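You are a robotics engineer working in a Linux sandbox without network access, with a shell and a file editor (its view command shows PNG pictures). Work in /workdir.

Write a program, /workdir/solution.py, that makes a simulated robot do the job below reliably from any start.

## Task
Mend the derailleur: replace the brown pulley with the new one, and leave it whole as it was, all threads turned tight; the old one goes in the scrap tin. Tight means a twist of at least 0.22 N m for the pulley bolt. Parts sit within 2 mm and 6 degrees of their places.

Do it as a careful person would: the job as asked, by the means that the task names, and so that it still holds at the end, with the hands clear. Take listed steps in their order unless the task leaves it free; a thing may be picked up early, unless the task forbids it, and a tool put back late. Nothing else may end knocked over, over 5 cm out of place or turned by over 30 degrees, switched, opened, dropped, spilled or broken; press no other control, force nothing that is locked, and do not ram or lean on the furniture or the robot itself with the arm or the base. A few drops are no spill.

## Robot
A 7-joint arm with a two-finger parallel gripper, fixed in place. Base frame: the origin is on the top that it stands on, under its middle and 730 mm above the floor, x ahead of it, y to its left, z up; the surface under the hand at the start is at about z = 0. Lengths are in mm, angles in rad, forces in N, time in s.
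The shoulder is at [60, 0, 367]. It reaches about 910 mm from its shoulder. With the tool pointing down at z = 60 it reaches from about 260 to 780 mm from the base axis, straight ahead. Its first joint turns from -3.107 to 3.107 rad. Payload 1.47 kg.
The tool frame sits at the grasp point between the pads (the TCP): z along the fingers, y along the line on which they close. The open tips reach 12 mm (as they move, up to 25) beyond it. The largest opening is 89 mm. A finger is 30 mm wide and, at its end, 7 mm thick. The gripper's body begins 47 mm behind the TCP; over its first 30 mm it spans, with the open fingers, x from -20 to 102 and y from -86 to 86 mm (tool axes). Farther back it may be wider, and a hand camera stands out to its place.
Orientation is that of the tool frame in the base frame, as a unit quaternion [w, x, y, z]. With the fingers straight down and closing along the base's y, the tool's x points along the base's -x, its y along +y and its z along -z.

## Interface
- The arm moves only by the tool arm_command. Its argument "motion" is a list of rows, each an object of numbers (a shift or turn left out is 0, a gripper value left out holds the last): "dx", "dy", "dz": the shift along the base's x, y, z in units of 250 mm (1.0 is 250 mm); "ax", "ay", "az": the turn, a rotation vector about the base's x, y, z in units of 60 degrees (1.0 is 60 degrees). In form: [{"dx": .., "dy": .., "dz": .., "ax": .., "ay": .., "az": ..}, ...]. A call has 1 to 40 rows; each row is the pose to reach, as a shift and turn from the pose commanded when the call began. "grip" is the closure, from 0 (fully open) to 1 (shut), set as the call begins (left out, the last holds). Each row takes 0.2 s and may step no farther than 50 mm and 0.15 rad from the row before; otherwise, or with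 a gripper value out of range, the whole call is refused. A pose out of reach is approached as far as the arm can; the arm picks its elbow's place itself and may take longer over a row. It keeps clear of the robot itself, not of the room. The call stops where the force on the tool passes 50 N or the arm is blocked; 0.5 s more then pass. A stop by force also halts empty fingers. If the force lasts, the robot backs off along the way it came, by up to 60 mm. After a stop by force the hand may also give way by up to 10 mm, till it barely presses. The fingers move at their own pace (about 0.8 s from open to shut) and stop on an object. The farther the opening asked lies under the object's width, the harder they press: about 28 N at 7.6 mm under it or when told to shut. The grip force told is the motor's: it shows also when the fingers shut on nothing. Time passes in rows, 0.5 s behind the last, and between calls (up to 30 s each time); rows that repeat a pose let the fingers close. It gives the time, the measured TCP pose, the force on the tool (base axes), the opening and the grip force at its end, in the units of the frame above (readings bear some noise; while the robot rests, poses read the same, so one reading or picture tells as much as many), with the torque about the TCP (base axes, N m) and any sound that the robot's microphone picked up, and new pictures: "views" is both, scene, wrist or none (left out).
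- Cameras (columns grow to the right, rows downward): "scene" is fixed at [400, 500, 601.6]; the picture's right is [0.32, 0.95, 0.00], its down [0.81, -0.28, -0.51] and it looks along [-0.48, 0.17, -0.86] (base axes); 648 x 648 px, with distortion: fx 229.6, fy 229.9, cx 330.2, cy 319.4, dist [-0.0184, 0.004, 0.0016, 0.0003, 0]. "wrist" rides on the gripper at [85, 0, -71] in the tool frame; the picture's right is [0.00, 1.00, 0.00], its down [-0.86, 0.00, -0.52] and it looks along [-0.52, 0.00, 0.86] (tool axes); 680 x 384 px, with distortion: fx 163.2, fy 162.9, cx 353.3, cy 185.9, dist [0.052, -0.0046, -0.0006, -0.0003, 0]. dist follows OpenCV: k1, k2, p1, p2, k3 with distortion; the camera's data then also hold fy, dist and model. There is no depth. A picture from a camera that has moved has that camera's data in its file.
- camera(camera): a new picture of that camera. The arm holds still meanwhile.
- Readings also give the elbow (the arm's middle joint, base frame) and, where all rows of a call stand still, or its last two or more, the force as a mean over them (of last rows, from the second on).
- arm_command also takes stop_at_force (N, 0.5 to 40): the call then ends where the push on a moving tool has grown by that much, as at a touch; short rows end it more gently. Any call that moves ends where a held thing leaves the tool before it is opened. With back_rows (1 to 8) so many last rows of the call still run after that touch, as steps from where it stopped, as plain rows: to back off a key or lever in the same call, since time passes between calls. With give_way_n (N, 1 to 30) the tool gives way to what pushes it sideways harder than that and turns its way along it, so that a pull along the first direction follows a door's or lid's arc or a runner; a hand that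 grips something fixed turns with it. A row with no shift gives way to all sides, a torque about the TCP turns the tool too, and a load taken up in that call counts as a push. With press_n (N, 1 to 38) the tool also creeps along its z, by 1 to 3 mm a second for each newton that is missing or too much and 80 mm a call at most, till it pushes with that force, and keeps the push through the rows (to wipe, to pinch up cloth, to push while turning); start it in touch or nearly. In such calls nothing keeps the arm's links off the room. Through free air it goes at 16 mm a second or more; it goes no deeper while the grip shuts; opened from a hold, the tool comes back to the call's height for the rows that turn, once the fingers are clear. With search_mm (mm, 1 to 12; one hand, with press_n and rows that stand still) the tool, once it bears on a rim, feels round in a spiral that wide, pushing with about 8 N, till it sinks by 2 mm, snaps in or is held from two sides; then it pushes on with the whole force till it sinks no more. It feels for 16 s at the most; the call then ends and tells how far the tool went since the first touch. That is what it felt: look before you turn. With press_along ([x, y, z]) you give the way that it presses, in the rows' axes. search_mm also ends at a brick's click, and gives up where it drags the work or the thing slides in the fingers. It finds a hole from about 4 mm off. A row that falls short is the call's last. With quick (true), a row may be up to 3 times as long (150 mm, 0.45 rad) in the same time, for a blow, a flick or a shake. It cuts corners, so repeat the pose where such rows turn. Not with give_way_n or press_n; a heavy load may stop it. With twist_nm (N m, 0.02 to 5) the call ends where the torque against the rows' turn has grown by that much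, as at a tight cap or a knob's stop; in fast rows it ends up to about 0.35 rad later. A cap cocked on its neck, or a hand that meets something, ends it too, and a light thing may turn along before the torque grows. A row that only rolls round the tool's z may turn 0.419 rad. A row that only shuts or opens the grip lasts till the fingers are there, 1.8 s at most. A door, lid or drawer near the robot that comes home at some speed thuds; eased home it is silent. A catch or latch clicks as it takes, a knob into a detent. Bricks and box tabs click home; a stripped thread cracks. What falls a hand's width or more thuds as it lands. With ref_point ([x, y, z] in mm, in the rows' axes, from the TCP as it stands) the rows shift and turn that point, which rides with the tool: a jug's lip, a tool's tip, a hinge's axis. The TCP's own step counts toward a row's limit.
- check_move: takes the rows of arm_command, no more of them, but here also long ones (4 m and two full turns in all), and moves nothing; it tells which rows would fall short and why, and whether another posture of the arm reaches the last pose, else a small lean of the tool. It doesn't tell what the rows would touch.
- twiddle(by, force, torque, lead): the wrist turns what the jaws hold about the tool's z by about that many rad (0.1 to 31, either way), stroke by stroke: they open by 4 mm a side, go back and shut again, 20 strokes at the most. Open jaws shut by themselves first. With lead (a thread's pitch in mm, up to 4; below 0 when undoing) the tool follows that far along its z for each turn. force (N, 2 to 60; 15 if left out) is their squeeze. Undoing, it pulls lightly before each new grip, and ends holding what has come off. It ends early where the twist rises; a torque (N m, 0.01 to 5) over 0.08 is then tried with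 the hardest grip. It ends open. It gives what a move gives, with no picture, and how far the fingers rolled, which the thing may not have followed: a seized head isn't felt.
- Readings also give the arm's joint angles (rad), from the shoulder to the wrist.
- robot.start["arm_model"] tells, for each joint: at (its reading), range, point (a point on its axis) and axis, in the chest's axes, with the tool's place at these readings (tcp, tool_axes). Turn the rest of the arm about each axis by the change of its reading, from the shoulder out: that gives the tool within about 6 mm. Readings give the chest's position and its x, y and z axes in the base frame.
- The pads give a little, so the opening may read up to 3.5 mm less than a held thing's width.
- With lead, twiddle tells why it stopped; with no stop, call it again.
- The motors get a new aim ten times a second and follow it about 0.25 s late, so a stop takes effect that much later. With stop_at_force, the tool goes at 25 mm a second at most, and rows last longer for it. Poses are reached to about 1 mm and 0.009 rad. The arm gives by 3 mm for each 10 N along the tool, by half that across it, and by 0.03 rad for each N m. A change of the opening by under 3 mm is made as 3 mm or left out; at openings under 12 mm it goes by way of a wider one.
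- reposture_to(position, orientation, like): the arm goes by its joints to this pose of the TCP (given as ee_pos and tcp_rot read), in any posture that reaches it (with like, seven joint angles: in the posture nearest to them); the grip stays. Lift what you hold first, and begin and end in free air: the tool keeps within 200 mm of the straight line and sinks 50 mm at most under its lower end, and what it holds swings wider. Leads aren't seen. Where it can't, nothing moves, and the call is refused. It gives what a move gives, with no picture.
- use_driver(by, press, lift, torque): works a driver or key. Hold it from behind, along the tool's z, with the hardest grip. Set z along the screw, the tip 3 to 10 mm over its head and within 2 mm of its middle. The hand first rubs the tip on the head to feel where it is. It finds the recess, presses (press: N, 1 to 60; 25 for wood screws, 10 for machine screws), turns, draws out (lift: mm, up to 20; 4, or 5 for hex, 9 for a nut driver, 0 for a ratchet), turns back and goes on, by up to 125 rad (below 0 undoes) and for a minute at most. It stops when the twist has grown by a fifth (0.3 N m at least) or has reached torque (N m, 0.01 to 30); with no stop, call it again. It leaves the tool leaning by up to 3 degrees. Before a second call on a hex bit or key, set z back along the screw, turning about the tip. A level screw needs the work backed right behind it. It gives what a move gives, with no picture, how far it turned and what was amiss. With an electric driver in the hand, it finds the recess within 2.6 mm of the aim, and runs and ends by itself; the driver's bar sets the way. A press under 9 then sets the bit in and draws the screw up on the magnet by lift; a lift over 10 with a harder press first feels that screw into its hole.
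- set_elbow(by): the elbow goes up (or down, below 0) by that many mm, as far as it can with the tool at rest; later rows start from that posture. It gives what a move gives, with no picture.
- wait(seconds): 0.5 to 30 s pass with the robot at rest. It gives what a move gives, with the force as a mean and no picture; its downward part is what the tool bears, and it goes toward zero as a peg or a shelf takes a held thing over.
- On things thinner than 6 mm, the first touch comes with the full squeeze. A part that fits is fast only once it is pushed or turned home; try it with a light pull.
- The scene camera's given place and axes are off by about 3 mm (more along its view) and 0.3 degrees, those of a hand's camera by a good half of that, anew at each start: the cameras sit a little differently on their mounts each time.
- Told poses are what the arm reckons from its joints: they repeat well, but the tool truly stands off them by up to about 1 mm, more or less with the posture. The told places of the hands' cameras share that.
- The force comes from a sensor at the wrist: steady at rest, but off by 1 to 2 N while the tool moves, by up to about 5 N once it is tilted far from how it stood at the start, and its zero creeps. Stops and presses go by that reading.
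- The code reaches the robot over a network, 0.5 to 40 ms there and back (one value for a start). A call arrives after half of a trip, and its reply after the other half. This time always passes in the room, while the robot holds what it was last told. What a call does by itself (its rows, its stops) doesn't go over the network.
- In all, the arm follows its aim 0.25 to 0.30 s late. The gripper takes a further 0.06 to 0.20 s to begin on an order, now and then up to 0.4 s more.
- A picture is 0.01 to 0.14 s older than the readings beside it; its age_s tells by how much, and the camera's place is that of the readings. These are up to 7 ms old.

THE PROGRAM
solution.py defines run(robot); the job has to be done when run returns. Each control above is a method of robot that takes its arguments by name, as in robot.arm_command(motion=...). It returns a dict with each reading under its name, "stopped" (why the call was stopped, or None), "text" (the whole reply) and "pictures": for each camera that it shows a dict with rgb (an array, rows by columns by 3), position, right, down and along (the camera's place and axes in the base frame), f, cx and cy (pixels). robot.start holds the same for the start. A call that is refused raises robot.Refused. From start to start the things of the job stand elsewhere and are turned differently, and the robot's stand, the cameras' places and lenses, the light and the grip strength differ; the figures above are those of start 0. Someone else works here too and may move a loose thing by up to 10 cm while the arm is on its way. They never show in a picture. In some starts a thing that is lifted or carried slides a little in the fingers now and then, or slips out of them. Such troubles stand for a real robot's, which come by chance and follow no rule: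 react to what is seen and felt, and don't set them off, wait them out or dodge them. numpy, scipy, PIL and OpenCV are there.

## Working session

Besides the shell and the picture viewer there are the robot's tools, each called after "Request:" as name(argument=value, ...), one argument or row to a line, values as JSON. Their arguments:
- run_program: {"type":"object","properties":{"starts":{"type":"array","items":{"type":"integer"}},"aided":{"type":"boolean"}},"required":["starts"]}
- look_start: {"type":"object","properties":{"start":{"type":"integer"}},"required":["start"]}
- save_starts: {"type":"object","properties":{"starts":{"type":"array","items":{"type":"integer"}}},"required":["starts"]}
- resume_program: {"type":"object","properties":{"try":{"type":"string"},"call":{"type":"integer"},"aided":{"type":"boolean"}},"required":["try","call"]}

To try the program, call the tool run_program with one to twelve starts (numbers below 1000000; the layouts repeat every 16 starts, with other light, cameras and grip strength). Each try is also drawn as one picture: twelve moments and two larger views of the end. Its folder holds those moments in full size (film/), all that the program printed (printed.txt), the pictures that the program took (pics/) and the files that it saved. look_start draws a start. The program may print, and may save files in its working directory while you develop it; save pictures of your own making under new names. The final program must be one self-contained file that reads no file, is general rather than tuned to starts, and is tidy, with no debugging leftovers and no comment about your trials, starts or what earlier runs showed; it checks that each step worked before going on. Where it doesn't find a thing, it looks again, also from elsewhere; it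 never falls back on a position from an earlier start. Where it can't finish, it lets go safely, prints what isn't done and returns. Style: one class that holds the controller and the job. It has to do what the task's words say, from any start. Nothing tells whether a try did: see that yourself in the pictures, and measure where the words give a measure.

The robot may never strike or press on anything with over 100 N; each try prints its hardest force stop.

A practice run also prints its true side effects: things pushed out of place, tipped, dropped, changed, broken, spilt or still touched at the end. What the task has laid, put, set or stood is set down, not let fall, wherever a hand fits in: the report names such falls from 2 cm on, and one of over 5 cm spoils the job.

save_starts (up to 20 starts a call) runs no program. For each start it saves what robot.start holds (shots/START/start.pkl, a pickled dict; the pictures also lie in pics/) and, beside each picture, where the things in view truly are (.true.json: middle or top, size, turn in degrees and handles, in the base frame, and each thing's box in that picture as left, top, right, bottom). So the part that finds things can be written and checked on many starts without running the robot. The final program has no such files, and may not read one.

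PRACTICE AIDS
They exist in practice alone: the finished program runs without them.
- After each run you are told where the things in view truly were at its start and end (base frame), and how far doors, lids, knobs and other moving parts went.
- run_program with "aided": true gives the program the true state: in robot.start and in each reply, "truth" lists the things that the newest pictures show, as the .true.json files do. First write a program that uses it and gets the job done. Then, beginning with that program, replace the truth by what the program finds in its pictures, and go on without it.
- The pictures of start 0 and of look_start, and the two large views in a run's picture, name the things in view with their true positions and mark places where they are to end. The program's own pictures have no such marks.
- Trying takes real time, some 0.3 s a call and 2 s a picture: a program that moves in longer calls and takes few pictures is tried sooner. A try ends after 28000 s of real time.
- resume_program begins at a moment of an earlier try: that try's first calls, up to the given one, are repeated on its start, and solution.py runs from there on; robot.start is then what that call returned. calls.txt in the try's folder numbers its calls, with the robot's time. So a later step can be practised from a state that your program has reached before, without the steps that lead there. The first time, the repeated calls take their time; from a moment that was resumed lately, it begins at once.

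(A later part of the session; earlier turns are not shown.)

View /workdir/v/a.png

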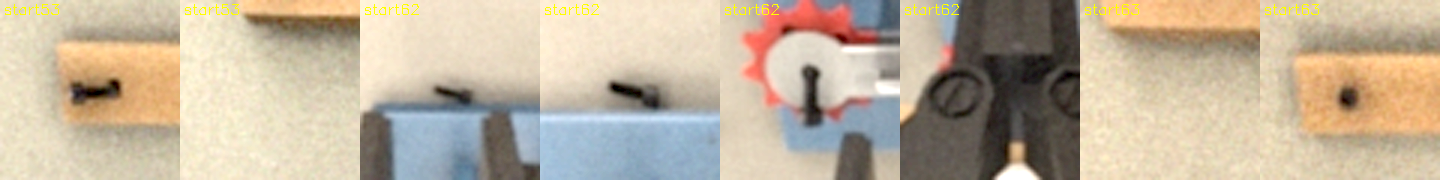

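```bash
cd /workdir; wc -l dev/*.py; cat dev/job.py
```

```text
   117 dev/base.py
    44 dev/cal.py
     6 dev/data.py
    94 dev/debug.py
    31 dev/exp.py
    28 dev/geo.py
   837 dev/job.py
   689 dev/job_v2.py
   694 dev/job_v3.py
   705 dev/job_v4.py
    13 dev/mont.py
     8 dev/resume.py
    13 dev/slides.py
    34 dev/sum.py
    44 dev/t1.py
    18 dev/t10.py
    29 dev/t11.py
    17 dev/t12.py
    12 dev/t13.py
    18 dev/t14.py
    22 dev/t15.py
    17 dev/t16.py
    22 dev/t17.py
    19 dev/t18.py
    17 dev/t2.py
    33 dev/t3.py
    35 dev/t4.py
    20 dev/t5.py
    21 dev/t6.py
    16 dev/t7.py
    28 dev/t8.py
    17 dev/t9.py
    10 dev/tr.py
   290 dev/vis.py
   282 dev/vis_v2.py
   278 dev/vis_v3.py
   285 dev/vis_v4.py
    14 dev/zoom.py
  4877 total


# The arm.

SHOULDER = np.array([60.0, 0.0, 367.0])
CLEAR = 112.0
TIGHT = 0.35


def finger_reach(opening):
    """How far the fingertips stand beyond the TCP."""
    return np.sqrt(55 ** 2 - (opening / 2 - 9.03) ** 2) - 30.04


def bearing(p):
    return heading_of(p - SHOULDER)


def stretch(p, R):
    """The distance from the shoulder to the wrist with the tool at this pose."""
    out = unit((p - SHOULDER) * [1, 1, 0])
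    return norm(p - 247 * R[:, 2] - 76 * unit(out - (out @ R[:, 2]) * R[:, 2]) - SHOULDER)


def leaning(yaw, *points):
    """The tool at this heading, leaning just enough to reach all the points, if possible about its closing line."""
    closing, across = down(yaw)[:, 1], down(bearing(points[0]))[:, 1]
    for axis in (closing * np.copysign(1, closing @ across), across):
        for lean in rad(np.arange(0, 31)):
            R = turn(lean * axis) @ down(yaw)
            if all(stretch(p, R) < 630 for p in points):
                return R
    raise RuntimeError("a place is out of reach")


def nearest(yaw, period, wanted):
    return wanted + wrap(yaw - wanted, period)


# Things to find: outline, heights at which it may rest, turn after which it looks the same, least score from afar.
THINGS = {
    "stand": (STAND, [0], 2 * np.pi, 0.6),
    "key": (HANDLE, [13], np.pi, 0.8),
    "fallen key": (FALLEN_KEY, [BOARD], 2 * np.pi, 0.75),
    "block": (BLOCK, [0], np.pi / 2, 0.65),
    "rack": (RACK, [0], np.pi, 0.75),
    "tin": (TIN, [BOARD], np.pi, 0.65),
    "new pulley": (NEW_PULLEY, [19, BOARD], TOOTH, 0.52),
    "old pulley": (OLD_PULLEY, [BOARD, 19], TOOTH, 0.52),
    "plate": (PLATE, [BOARD, 19], np.pi, 0.57),
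}


class Mechanic:
    """Replaces the derailleur's brown pulley."""

    def __init__(self, robot):
        self.robot, self.reply = robot, robot.start
        self.aim, self.landings = self.tool, 0
        self.mount = np.zeros(3)
        self.places, self.misses = {}, 0
        self.held = None
        self.seat, self.hub_top = None, None

    def log(self, *words):
        pass

    # Moving.

    @property
    def tool(self):
        w, x, y, z = self.reply["tcp_rot"]
        return np.array(self.reply["ee_pos"], float), Rotation.from_quat([x, y, z, w]).as_matrix()

    def call(self, control, **arguments):
        """Runs a control that leaves the tool where it sees fit; gives why it stopped."""
        self.reply = getattr(self.robot, control)(**arguments)
        self.aim, self.landings = self.tool, 0
        return self.reply["stopped"]

    def move(self, p=None, R=None, step=40.0, rest=0, **options):
        """Goes straight to a pose, rolling the way that the last joint allows; tells whether it got there."""
        p0, R0 = self.aim
        p, R = p0 if p is None else p, R0 if R is None else R
        spin = self.reply["joint angles"][6] - wrap(bearing(p) - heading(R)) + wrap(bearing(p) - bearing(p0))
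        spin = nearest(heading(R) - heading(R0), 2 * np.pi, spin if norm(rotvec(R @ R0.T)) > 0.3 else 0)
        tilt = rotvec(turn(-spin * Z) @ R @ R0.T)
        count = int(max(1, np.ceil(norm(p - p0) / step), np.ceil(np.hypot(spin, norm(tilt)) / 0.135)))
        if count + rest > 40:
            return (self.move((p + p0) / 2, turn(spin / 2 * Z) @ turn(tilt / 2) @ R0, step, **options)
                    and self.move(p, R, step, rest, **options))
        rows = [np.r_[(p - p0) * t / 250, rotvec(turn(spin * t * Z) @ turn(tilt * t)) / rad(60)]
                for t in np.minimum(np.arange(1, count + rest + 1) / count, 1)]
        motion = [dict(zip(("dx", "dy", "dz", "ax", "ay", "az"), map(float, row))) for row in rows]
        self.reply = self.robot.arm_command(motion=motion, **options)
        now = self.tool
        if self.reply["stopped"] or norm(now[0] - p) > 6 or norm(rotvec(now[1] @ R.T)) > 0.08:
            self.reply["stopped"] or self.log("SHORT", p, now[0] - p, np.degrees(rotvec(now[1] @ R.T)), self.reply["joint angles"])
            self.aim, self.landings = now, 0
            return False
        # The arm's own aim is not told, so it is taken as the running mean of where the tool lands.
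        self.landings += 1
        share = 1 / min(self.landings, 3) if norm(p - p0) > 6 else 0
        self.aim = p + share * (now[0] - p), turn(share * rotvec(now[1] @ R.T)) @ R
        return True

    def overhang(self):
        """How far the fingers or their load hang below the TCP."""
        return max(25.0, norm(self.held[1][0]) if self.held else 0)

    def rise(self):
        p = self.aim[0]
        if p[2] < CLEAR + self.overhang() - 3:
            self.move(np.r_[p[:2], CLEAR + self.overhang()])
        self.check_hold()

    def cross(self, p, R):
        """Goes to a pose in free air, unwinding the arm high up if its joints do not let it get there."""
        if not self.move(p, R) and not self.reply["stopped"]:
            high = max(p[2], 270.0)
            self.move(np.r_[self.aim[0][:2], high])
            self.call("reposture_to", position=[*map(float, p[:2]), float(high)],
                      orientation=np.roll(Rotation.from_matrix(R).as_quat(), 1).tolist(),
                      like=[float(bearing(p)), 0.4, 0, 1.7, 0, 1.1, float(wrap(bearing(p) - heading(R)))])
            self.log("reposture", self.reply["joint angles"])
            self.move(p, R)
        self.check_hold()

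    def travel(self, p, R, **options):
        """Goes to a pose by way of a height at which the hand clears the work."""
        self.rise()
        level = max(CLEAR + self.overhang(), p[2])
        if self.aim[0][2] > level + 60 or level > p[2] + 3:
            self.cross(np.r_[p[:2], max(level, self.aim[0][2])], R)
            self.move(p, R, **options)
            self.check_hold()
        else:
            self.cross(p, R)

    def set_opening(self, width):
        self.reply = self.robot.arm_command(motion=[{}], grip=float(np.clip(1 - width / 89, 0, 1)))

    def press(self, force):
        """Goes down till the tool bears with this force and gives the height of the TCP."""
        for _ in range(5):
            before = self.tool[0][2]
            self.call("arm_command", motion=[{}] * 6, press_n=force, press_along=[0, 0, -1])
            self.check_hold()
            if before - self.tool[0][2] < 1.5 or self.reply["force"][2] > force / 2:
                break
        return self.tool[0][2]

    def creep(self, lowest):
        """Goes slowly down to this height or to the lightest touch and gives the height of the TCP."""
        self.move(np.r_[self.aim[0][:2], lowest], step=0.6, stop_at_force=2.5)
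        self.check_hold()
        return self.tool[0][2]

    # Seeing.

    def picture(self):
        self.move(rest=1, views="wrist")
        return make_view(self.reply["pictures"]["wrist"], self.tool, self.mount)

    def look_from(self, p, R):
        self.travel(p, R)
        return self.picture()

    def look_at(self, point, yaw, back=45.0, side=0.0):
        """A picture from just clear of the work, with the point ahead of the fingers; from elsewhere after a miss."""
        point = spot((point, down(2.4 * self.misses)), 12 * min(self.misses, 1))
        p = np.r_[spot((point, down(yaw)), -back, side)[:2], CLEAR + self.overhang()]
        return self.look_from(p, leaning(yaw, p))

    def spot_in_both(self, name, views):
        """The best place of a thing on which two views agree, or None."""
        shape, levels, period, least = THINGS[name]
        yaws = self.cage_yaw() + rad(np.arange(-60, 61, 6)) if name == "stand" else np.arange(0, period, rad(6))
        taken = [pose[0] for other, pose in self.places.items() if other != name and "pulley" in other]
        best = None
        for level in levels:
            for _, pose in search(views[0], shape, views[0]["eye"] * [1, 1, 0] + level * Z, 420, yaws, 5):
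                score, pose = search(views[0], shape, pose[0], 14, yaws)[0]
                score = min(score, search(views[1], shape, pose[0], 4, heading(pose[1]) + rad([-3, 0, 3]))[0][0])
                if score > least and all(norm((pose[0] - p)[:2]) > 20 for p in taken):
                    best, least = pose, score
        self.log("survey", name, least, best and best[0])
        return best

    def find_stand(self):
        """Looks round from high up till it sees the stand with the cage on it."""
        start = self.aim[0]
        self.move(np.r_[start[:2], max(start[2], 370)])
        self.call("set_elbow", by=200)
        first = bearing(start)
        for angle in first + rad([0, 25, -25, 50, -50, 75, -75, -100, -125, -150]):
            p = np.r_[spot((SHOULDER, down(angle)), 470)[:2], 370]
            while abs(wrap(angle - bearing(self.aim[0]))) > 0.9:
                between = bearing(self.aim[0]) + 0.8 * np.sign(wrap(angle - bearing(self.aim[0])))
                self.move(np.r_[spot((SHOULDER, down(between)), 470)[:2], 370], down(between))
            view = self.look_from(p, down(angle))
            for _, rough in search(view, STAND, view["eye"] * [1, 1, 0], 420, rad(np.arange(0, 180, 6)), 3):
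                for flip in (0, np.pi):
                    R = rough[1] @ turn(flip * Z)
                    score, pose = search(view, STAND, spot(rough, -25, 17.5) - R @ [-25, 17.5, 0], 12, heading(R) + rad(np.arange(-6, 7, 2)))[0]
                    cage = search(view, CAGE, pose[0], 5, [heading(pose[1])])[0][0]
                    self.log("stand?", score, cage, pose[0])
                    if score > 0.6 and cage > 0.45:
                        self.places["stand"] = pose
                        return
        raise RuntimeError("the derailleur is not to be seen")

    def survey(self, *names, first=0):
        """Finds things anywhere round the stand, from two places high above it."""
        centre = self.places["stand"][0]
        yaw = bearing(centre)
        missing = list(names)
        for ahead, side in np.roll([(30, 0), (30, 170), (30, -170), (-90, 0)], -first, 0):
            views = []
            for shift in (-45, 45):
                p = spot((centre, down(yaw)), ahead, side + shift, -340)
                self.rise()
                self.move(np.r_[self.aim[0][:2], max(self.aim[0][2], 340)])
                views.append(self.look_from(p, leaning(yaw, p)))
            for name in list(missing):
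                pose = self.spot_in_both(name, views)
                if pose:
                    self.places[name] = pose
                    missing.remove(name)
            if not missing:
                self.move(np.r_[centre[:2], 340], down(yaw))
                return
        raise RuntimeError("not to be seen: " + ", ".join(missing))

    def match(self, view, shape, pose, radius=6.0, spread=4.0, freedom=(5, 5, 0, 0, 0, 0.1), least=0.5, name=""):
        """The pose of a shape near this one, or None where it isn't there."""
        yaws = heading(pose[1]) + rad(np.arange(-spread, spread + 0.1, 2))
        score, found = search(view, shape, pose[0], radius, yaws)[0]
        found, share, _ = refine([view], shape, found, freedom)
        self.log("match", name, score, share, found[0][:2], (found[0] - pose[0])[:2], np.degrees(wrap(heading(found[1]) - heading(pose[1]))))
        self.misses += score <= least
        return found if score > least else None

    def locate(self, name, yaw, **vantage):
        """Looks closely at a thing, following it if it has been moved; gives its pose and the picture."""
        for attempt in range(5):
            view = self.look_at(self.places[name][0], yaw, **vantage)
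            pose = self.match(view, THINGS[name][0], self.places[name], 8, 8, least=0.45, name=name)
            if pose:
                self.places[name] = pose
                return pose, view
            self.survey(name, first=attempt)
        raise RuntimeError(f"the {name} does not stay in sight")

    def locate_cage(self, shape, yaw, **vantage):
        """The stand's pose, sharpened on this outline of what sits on it; gives the picture too."""
        for _ in range(3):
            stand, view = self.locate("stand", yaw, **vantage)
            pose = self.match(view, shape, stand, 3, 2, least=0.4, name="cage")
            if pose:
                return pose, view
        raise RuntimeError("the cage does not look as it should")

    def cage_yaw(self, quarters=0):
        """The heading from the black pulley to the brown one, turned by so many quarter turns."""
        return heading(self.places["stand"][1]) + quarters * np.pi / 2

    def calibrate(self):
        """Finds how the hand's camera sits by rolling the hand over the cage."""
        cage, view = self.locate_cage(CAGE, self.cage_yaw(), back=20)
        views = [view] + [self.look_at(cage[0], self.cage_yaw(k), back=20) for k in (-2, -1)]
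        for _ in range(2):
            cage, share, shift = refine([dict(v, eye=v["eye"] + v["tool"][1] @ self.mount) for v in views],
                                        CAGE, cage, spans=(5, 3, 2, 1.5, 1.5), mount_freedom=2.0)
            self.mount = self.mount + shift
        self.log("mount", self.mount, share, cage[0])
        if share < 0.5:
            raise RuntimeError("the cage plate does not fit its outline")
        self.places["stand"] = cage

    def feel(self, point):
        """The height of the surface at a point, under the shut fingertips."""
        self.rise()
        self.set_opening(0)
        self.travel(point + (finger_reach(0) + 7) * Z, down(self.cage_yaw(-1)), stop_at_force=8)
        height = self.press(4) - finger_reach(0)
        self.log("feel", point, height, self.reply["force"])
        self.move(self.aim[0] + 15 * Z)
        return height

    # Holding. self.held is (name, pose in the tool's frame, opening).

    def held_pose(self, tool):
        p, R = self.held[1]
        return tool[0] + tool[1] @ p, tool[1] @ R

    def note_hold(self, name, pose, tool, width):
        self.held = name, ((pose[0] - tool[0]) @ tool[1], tool[1].T @ pose[1]), width
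        self.log("   hold", name, self.held[1][0], np.degrees(rotvec(self.held[1][1] @ down(0))))

    def check_hold(self):
        if self.held and abs(self.reply["width"] - self.held[2]) > 2.5:
            name, self.held = self.held[0], None
            raise InterruptedError(f"the {name} slipped out of the fingers")
< truncated lines 345-557 >
...t("turned"), stopped, self.held_pose(self.tool)[0], self.reply["moment"], np.degrees(rotvec(self.tool[1] @ down(heading(self.tool[1])).T)))
        return "twist" in stopped

    def roll_key(self, angle):
        """Rolls the seated key about its tip and gives the twist against it."""
        (p, R), tip, spin = self.aim, self.held_pose(self.aim)[0], turn(angle * Z)
        self.move(tip + spin @ (p - tip), spin @ R, rest=1)
        return -np.sign(angle) * self.reply["moment"][2]

    def leave_bolt(self):
        self.log("leave", self.reply["force"], self.reply["moment"])
        self.move(self.aim[0] - 18 * self.aim[1][:, 2], step=6)
        self.rise()
        self.call("set_elbow", by=200)

    def loosen(self, end):
        """Rolls the seated key back till the wrist has felt the bolt give."""
        twists = [0.0]
        if self.seat_key(end):
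            self.press(6)
            while len(twists) < 20 and (max(twists) < 0.12 or max(twists[-3:]) > 0.07):
                twists.append(self.roll_key(rad(6)))
            self.log("twists", twists)
            self.roll_key(rad(-6))
        self.leave_bolt()
        return max(twists) >= 0.12 and twists[-1] <= 0.07

    def tighten(self, end):
        """Rolls the seated key on till the wrist feels a tight bolt, then eases off."""
        twists = [0.0]
        if self.seat_key(end):
            self.press(6)
            while len(twists) < 35 and twists[-1] < TIGHT:
                twists.append(self.roll_key(rad(-1.5)))
            self.log("twists", twists)
            self.roll_key(rad(7))
        self.leave_bolt()
        return twists[-1] >= TIGHT

    # The bolts.

    def rack_hole(self, rack, end):
        """Where the rack's hole for the bolt of this end of the cage lies along the rack."""
        return 20.0 * end * np.sign(rack[1][:, 0] @ self.places["stand"][1][:, 0])

    def bolt_hand(self, end):
        rack = self.places["rack"]
        points = spot(self.places["stand"], end * AXLE), spot(rack, self.rack_hole(rack, end))
        return leaning(self.cage_yaw(-1), *(p + z * Z for p in points for z in (40, 150)))

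    def pinch_bolt(self, base, R, height):
        """Shuts the fingers on a standing bolt's head with their tips this high above its lower end."""
        p = base + (height + max(0, 15 * abs(R[2, 0]) - 1.2)) * Z - finger_reach(8) * R[:, 2]
        self.set_opening(18)
        self.travel(p + 11 * Z, R)
        return self.grasp("bolt", (base, turn(heading(R) * Z)), p, R, 8)

    def spin_bolt(self, end, way):
        """Runs a loose bolt out of its thread (way -1) or down into it (way 1) with the fingers.

        Gives why the turning stopped, or None where there was no upright bolt to turn."""
        R = down(self.cage_yaw(-1))
        cage, view = self.locate_cage(SEATED_PLATE, heading(R), back=10)
        base = spot(cage, end * AXLE, 0, BOLT_LOOSE)
        if not self.match(view, HEAD, (base - 1.7 * Z, cage[1]), 2.5, 0, least=0.72, name="head") or not self.pinch_bolt(base, R, 12.6 + way):
            return None
        p, self.held = self.aim[0], None
        for _ in range(3 - way):
            before = self.tool[0][2]
            stopped = self.call("twiddle", by=14 * way, lead=PITCH * way) or ""
            self.log("twiddle", self.reply["t"], stopped, before - base[2], self.tool[0] - base, self.reply["width"], self.reply["fingers rolled"])
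            if "still held" in stopped:
                lifted = self.tool[0][2] - before + PITCH * self.reply["fingers rolled"] / (2 * np.pi)
                self.note_hold("bolt", (base + lifted * Z, turn(heading(self.tool[1]) * Z)), self.tool, self.reply["width"])
            if stopped:
                break
            self.move(p - 0.8 * max(way, 0) * Z, R)
        if not self.held:
            self.set_opening(18)
        return stopped

    def draw_bolt(self):
        """Lifts the held bolt out of its hole, letting go of it if it sticks."""
        free = self.move(self.aim[0] + 16 * Z, step=4, stop_at_force=5)
        self.check_hold()
        if not free:
            self.release()
        return free

    def bolt_to_rack(self, end):
        R = self.bolt_hand(end)
        rack, _ = self.locate("rack", heading(R))
        if not self.held:
            if "too hard" in (self.spin_bolt(end, -1) or ""):
                self.insist(self.loosen, end)
                self.insist(self.return_key)
            if not self.held or not self.draw_bolt():
                return False
            self.rise()
            self.call("set_elbow", by=200)
        hole = self.rack_hole(rack, end)
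        view = self.look_from(self.tool_for(spot(rack, hole, 0, 19 + 14), R), R)
        self.inspect(view, HELD_BOLT)
        rack = self.match(view, np.vstack([RACK] + [circle(hole, 3, 19, 19, DARK)] * 3), rack, 3, 2, name="rack again")
        if not rack or not self.insert(spot(rack, hole, 0, BOARD), R, 10):
            return False
        self.release()
        return True

    def bolt_from_rack(self, end):
        """Takes a bolt by its head, sets it upright if it leans in its hole, and draws it out."""
        R = self.bolt_hand(end)
        rack, view = self.locate("rack", heading(R))
        base = spot(rack, self.rack_hole(rack, end), 0, BOARD)
        bolt = self.match(view, HEAD, (base, rack[1]), 3, 0, (1, 1, 0, 0, 0, 0), name="bolt")
        if not bolt or not self.pinch_bolt(bolt[0], R, 12.2):
            return False
        if norm(bolt[0] - base) > 1:
            self.move(self.aim[0] + base - bolt[0])
        return self.draw_bolt()

    def bolt_to_cage(self, end):
        R = self.bolt_hand(end)
        cage, _ = self.locate_cage(SEATED_PLATE, heading(R), back=10)
        if not self.held:
            self.insist(self.bolt_from_rack, end)
        view = self.look_from(self.tool_for(spot(cage, end * AXLE, 0, 75 + 20), R), R)
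        self.inspect(view, HELD_BOLT)
        cage = self.match(view, SEATED_PLATE, cage, 3, 2, least=0.4, name="cage again")
        if not cage or not self.insert(spot(cage, end * AXLE, 0, BOLT_LOOSE), R, 10.6):
            return False
        self.release()
        return True

    def run_bolt_in(self, end):
        if self.spin_bolt(end, 1) is None:
            return False
        self.rise()
        self.call("set_elbow", by=200)
        return 6.3 < self.feel(spot(self.places["stand"], end * AXLE, 0, HEAD_TOP + 3)) - self.hub_top < 9.2

    # The plate and the pulleys.

    def pick_plate(self):
        yaw = nearest(heading(self.places["plate"][1]), np.pi, self.cage_yaw())
        plate, _ = self.locate("plate", yaw, back=35)
        plate = plate[0], turn(nearest(heading(plate[1]), np.pi, yaw) * Z)
        R = leaning(heading(plate[1]), plate[0] + 30 * Z, plate[0] + 130 * Z)
        p = spot(plate, z=6.2 + 15 * abs(R[2, 0])) - finger_reach(4) * R[:, 2]
        self.set_opening(15)
        view = self.look_from(p + 16 * Z, R)
        if not self.match(view, PLATE, plate, 3, 2, least=0.4, name="plate again") or not self.grasp("plate", plate, p, R, 4):
            return False
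        self.move(p + 12 * Z, step=6)
        return True

    def bare_board(self, axis, clearance, wishes=((-60, -85), (115, -40), (-60, -140))):
        """A free place on the board near one of these places beside the stand."""
        stand = self.places["stand"]
        for x, y in wishes:
            wanted = spot(stand, x, y, BOARD)
            place = free_place(self.look_at(wanted, self.cage_yaw(-1), back=70), wanted, axis, clearance)
            self.log("bare board", wanted, place)
            if place is not None:
                return place
        raise RuntimeError("there is no room on the board")

    def plate_aside(self):
        stand = self.places["stand"]
        self.places.setdefault("plate", (spot(stand, z=PLATE_SEAT), stand[1]))
        place = self.bare_board(AXLE * stand[1][:, 0], 33)
        if not self.held:
            self.insist(self.pick_plate)
        R = stand[1] @ self.held[1][1].T
        self.inspect(self.look_from(self.tool_for(place + 30 * Z, R), R), HELD_PLATE)
        if self.set_down(place, R) > 6:
            return False
        p, R = self.held_pose(self.tool)
        self.places["plate"] = np.r_[p[:2], BOARD], R
        self.release()
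        return True

    def plate_on(self):
        cage, _ = self.locate_cage(HUBS, self.cage_yaw(), back=35)
        if not self.held:
            self.insist(self.pick_plate)
        R = cage[1] @ self.held[1][1].T
        view = self.look_from(self.tool_for(spot(cage, z=PLATE_SEAT + 25), R), R)
        self.inspect(view, HELD_PLATE)
        if not self.match(view, STAND, self.places["stand"], 3, 2, name="stand again"):
            return False
        if not self.insert(spot(cage, z=PLATE_SEAT), R, 2):
            return False
        self.places["plate"] = spot(cage, z=PLATE_SEAT), cage[1]
        self.release()
        return all(self.feel(spot(cage, end * AXLE, 0, 75)) < self.hub_top + 3.8 for end in (1, -1))

    def pick_pulley(self, name, yaw):
        pulley, first = self.locate(name, yaw)
        shape = THINGS[name][0]
        R = leaning(nearest(heading(pulley[1]) + np.pi / 2, TOOTH / 2, yaw), pulley[0] + 20 * Z, pulley[0] + 120 * Z)
        grip = -1.5 * Z - (finger_reach(46) - 5.5) * (R[:, 2] + Z) + finger_reach(46) * Z
        self.set_opening(62)
        view = self.look_from(pulley[0] + grip + 25 * Z, R)
        if not self.match(view, shape, pulley, 3, 2, name="pulley again"):
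            return False
        self.log("pulley z", refine([first, view], shape, pulley, (5, 5, 3, 0, 0, 0.1))[0][0] - pulley[0])
        pulley = refine([first, view], shape, pulley, (5, 5, 0.4, 0, 0, 0.1))[0]
        if not self.grasp(name, pulley, pulley[0] + grip, R, 45.3):
            return False
        self.move(pulley[0] + grip + 14 * Z, step=7)
        return True

    def scrap_old_pulley(self):
        stand = self.places["stand"]
        self.places.setdefault("old pulley", (spot(stand, AXLE, 0, SEAT), stand[1]))
        yaw = nearest(heading(self.places["tin"][1]), np.pi, bearing(self.places["tin"][0]))
        tin, _ = self.locate("tin", yaw + np.pi / 2, back=45)
        if not self.held:
            self.insist(self.pick_pulley, "old pulley", self.cage_yaw())
        R = down(nearest(heading(tin[1]) + np.pi / 2, np.pi, bearing(tin[0])))
        view = self.look_from(self.tool_for(spot(tin, z=50), R), R)
        if not self.match(view, TIN, tin, 10, 6, least=0.4, name="tin again") or self.set_down(spot(tin, z=4), R) > 10:
            return False
        self.places["old pulley"] = spot(tin, z=4), self.held_pose(self.tool)[1]
        self.release(10)
        return True

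    def fit_new_pulley(self):
        yaw = self.cage_yaw()
        if norm(self.places["new pulley"][0] - spot(self.places["stand"], AXLE, 0, SEAT)) > 20:
            self.seat = self.locate_cage(EMPTY_SEAT, yaw, back=15)[0]
        cage = self.seat
        if not self.held:
            self.insist(self.pick_pulley, "new pulley", yaw + np.clip(wrap(bearing(self.places["new pulley"][0]) - yaw), -0.4, 0.4))
        wanted = yaw + np.clip(wrap(heading(self.aim[1]) - yaw), -0.4, 0.4)
        R = min((cage[1] @ turn(k * TOOTH * Z) @ self.held[1][1].T for k in range(11)), key=lambda R: abs(wrap(heading(R) - wanted)))
        view = self.look_from(self.tool_for(spot(cage, AXLE, 0, SEAT + 22), R), R)
        self.inspect(view, NEW_PULLEY, 10)
        R = turn(wrap(heading(cage[1]) - heading(R @ self.held[1][1]), TOOTH) * Z) @ R
        if not self.match(view, STAND, self.places["stand"], 3, 2, name="stand again"):
            return False
        if not self.insert(spot(cage, AXLE, 0, SEAT + 0.3), R, 2):
            return False
        self.places["new pulley"] = spot(cage, AXLE, 0, SEAT), cage[1]
        self.release(14)
        self.hub_top = self.feel(spot(cage, -AXLE, 0, 72))
        return self.feel(spot(cage, AXLE, 0, 72)) < self.hub_top + 0.8

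    # The job.

    def insist(self, step, *arguments):
        """Repeats a step till it has worked."""
        for _ in range(6):
            try:
                if step(*arguments):
                    return
                self.log("RETRY", step.__name__)
            except InterruptedError as slip:
                self.log("SLIP", slip, self.tool[0])
                print(slip)
                self.picture()
                self.rise()
        raise RuntimeError(step.__name__.replace("_", " ") + " does not work")

    def prepare(self):
        self.find_stand()
        self.survey("key", "rack", "tin", "new pulley")
        self.calibrate()
        return True

    def steps(self):
        """What is to be done, as (words, step, its arguments)."""
        ends = (("brown pulley's", 1), ("black pulley's", -1))
        return [("find the parts", self.prepare),
                *((f"loosen the {whose} bolt", self.loosen, end) for whose, end in ends),
                ("put the key by", self.return_key),
                *((f"take the {whose} bolt out", self.bolt_to_rack, end) for whose, end in ends),
                ("take the plate off", self.plate_aside),
                ("put the brown pulley in the tin", self.scrap_old_pulley),
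                ("fit the new pulley", self.fit_new_pulley),
                ("put the plate back", self.plate_on),
                *((f"{words} the {whose} bolt", step, end) for whose, end in ends
                  for words, step in (("insert", self.bolt_to_cage), ("run in", self.run_bolt_in))),
                *((f"tighten the {whose} bolt", self.tighten, end) for whose, end in ends),
                ("put the key back", self.return_key)]

    def lay_aside(self):
        """Sets whatever is held down on the bare board."""
        place, R = self.bare_board(AXLE * down(self.cage_yaw())[:, 0], 33), down(self.cage_yaw())
        self.travel(self.tool_for(place + 30 * Z, R), R)
        self.set_down(place, R)
        self.release()
        return True

    def let_go(self):
        """Empties the hand, by the best way that works, when the job cannot go on."""
        for way in (self.return_key, self.lay_aside):
            if self.held and (self.held[0] == "key" or way == self.lay_aside):
                try:
                    self.insist(way)
                except (RuntimeError, self.robot.Refused) as error:
                    print("Could not put the load down:", error)

    def work(self):
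        steps = self.steps()
        try:
            while steps:
                self.misses = 0
                self.insist(*steps[0][1:])
                steps.pop(0)
            print("The pulley is replaced and both bolts are tight.")
        except (RuntimeError, self.robot.Refused) as error:
            print("Stopped:", error)
            print("Not done:", "; ".join(step[0] for step in steps))
            self.let_go()
        self.move(np.r_[self.aim[0][:2], max(self.aim[0][2], 220)])


def run(robot):
    Mechanic(robot).work()
```

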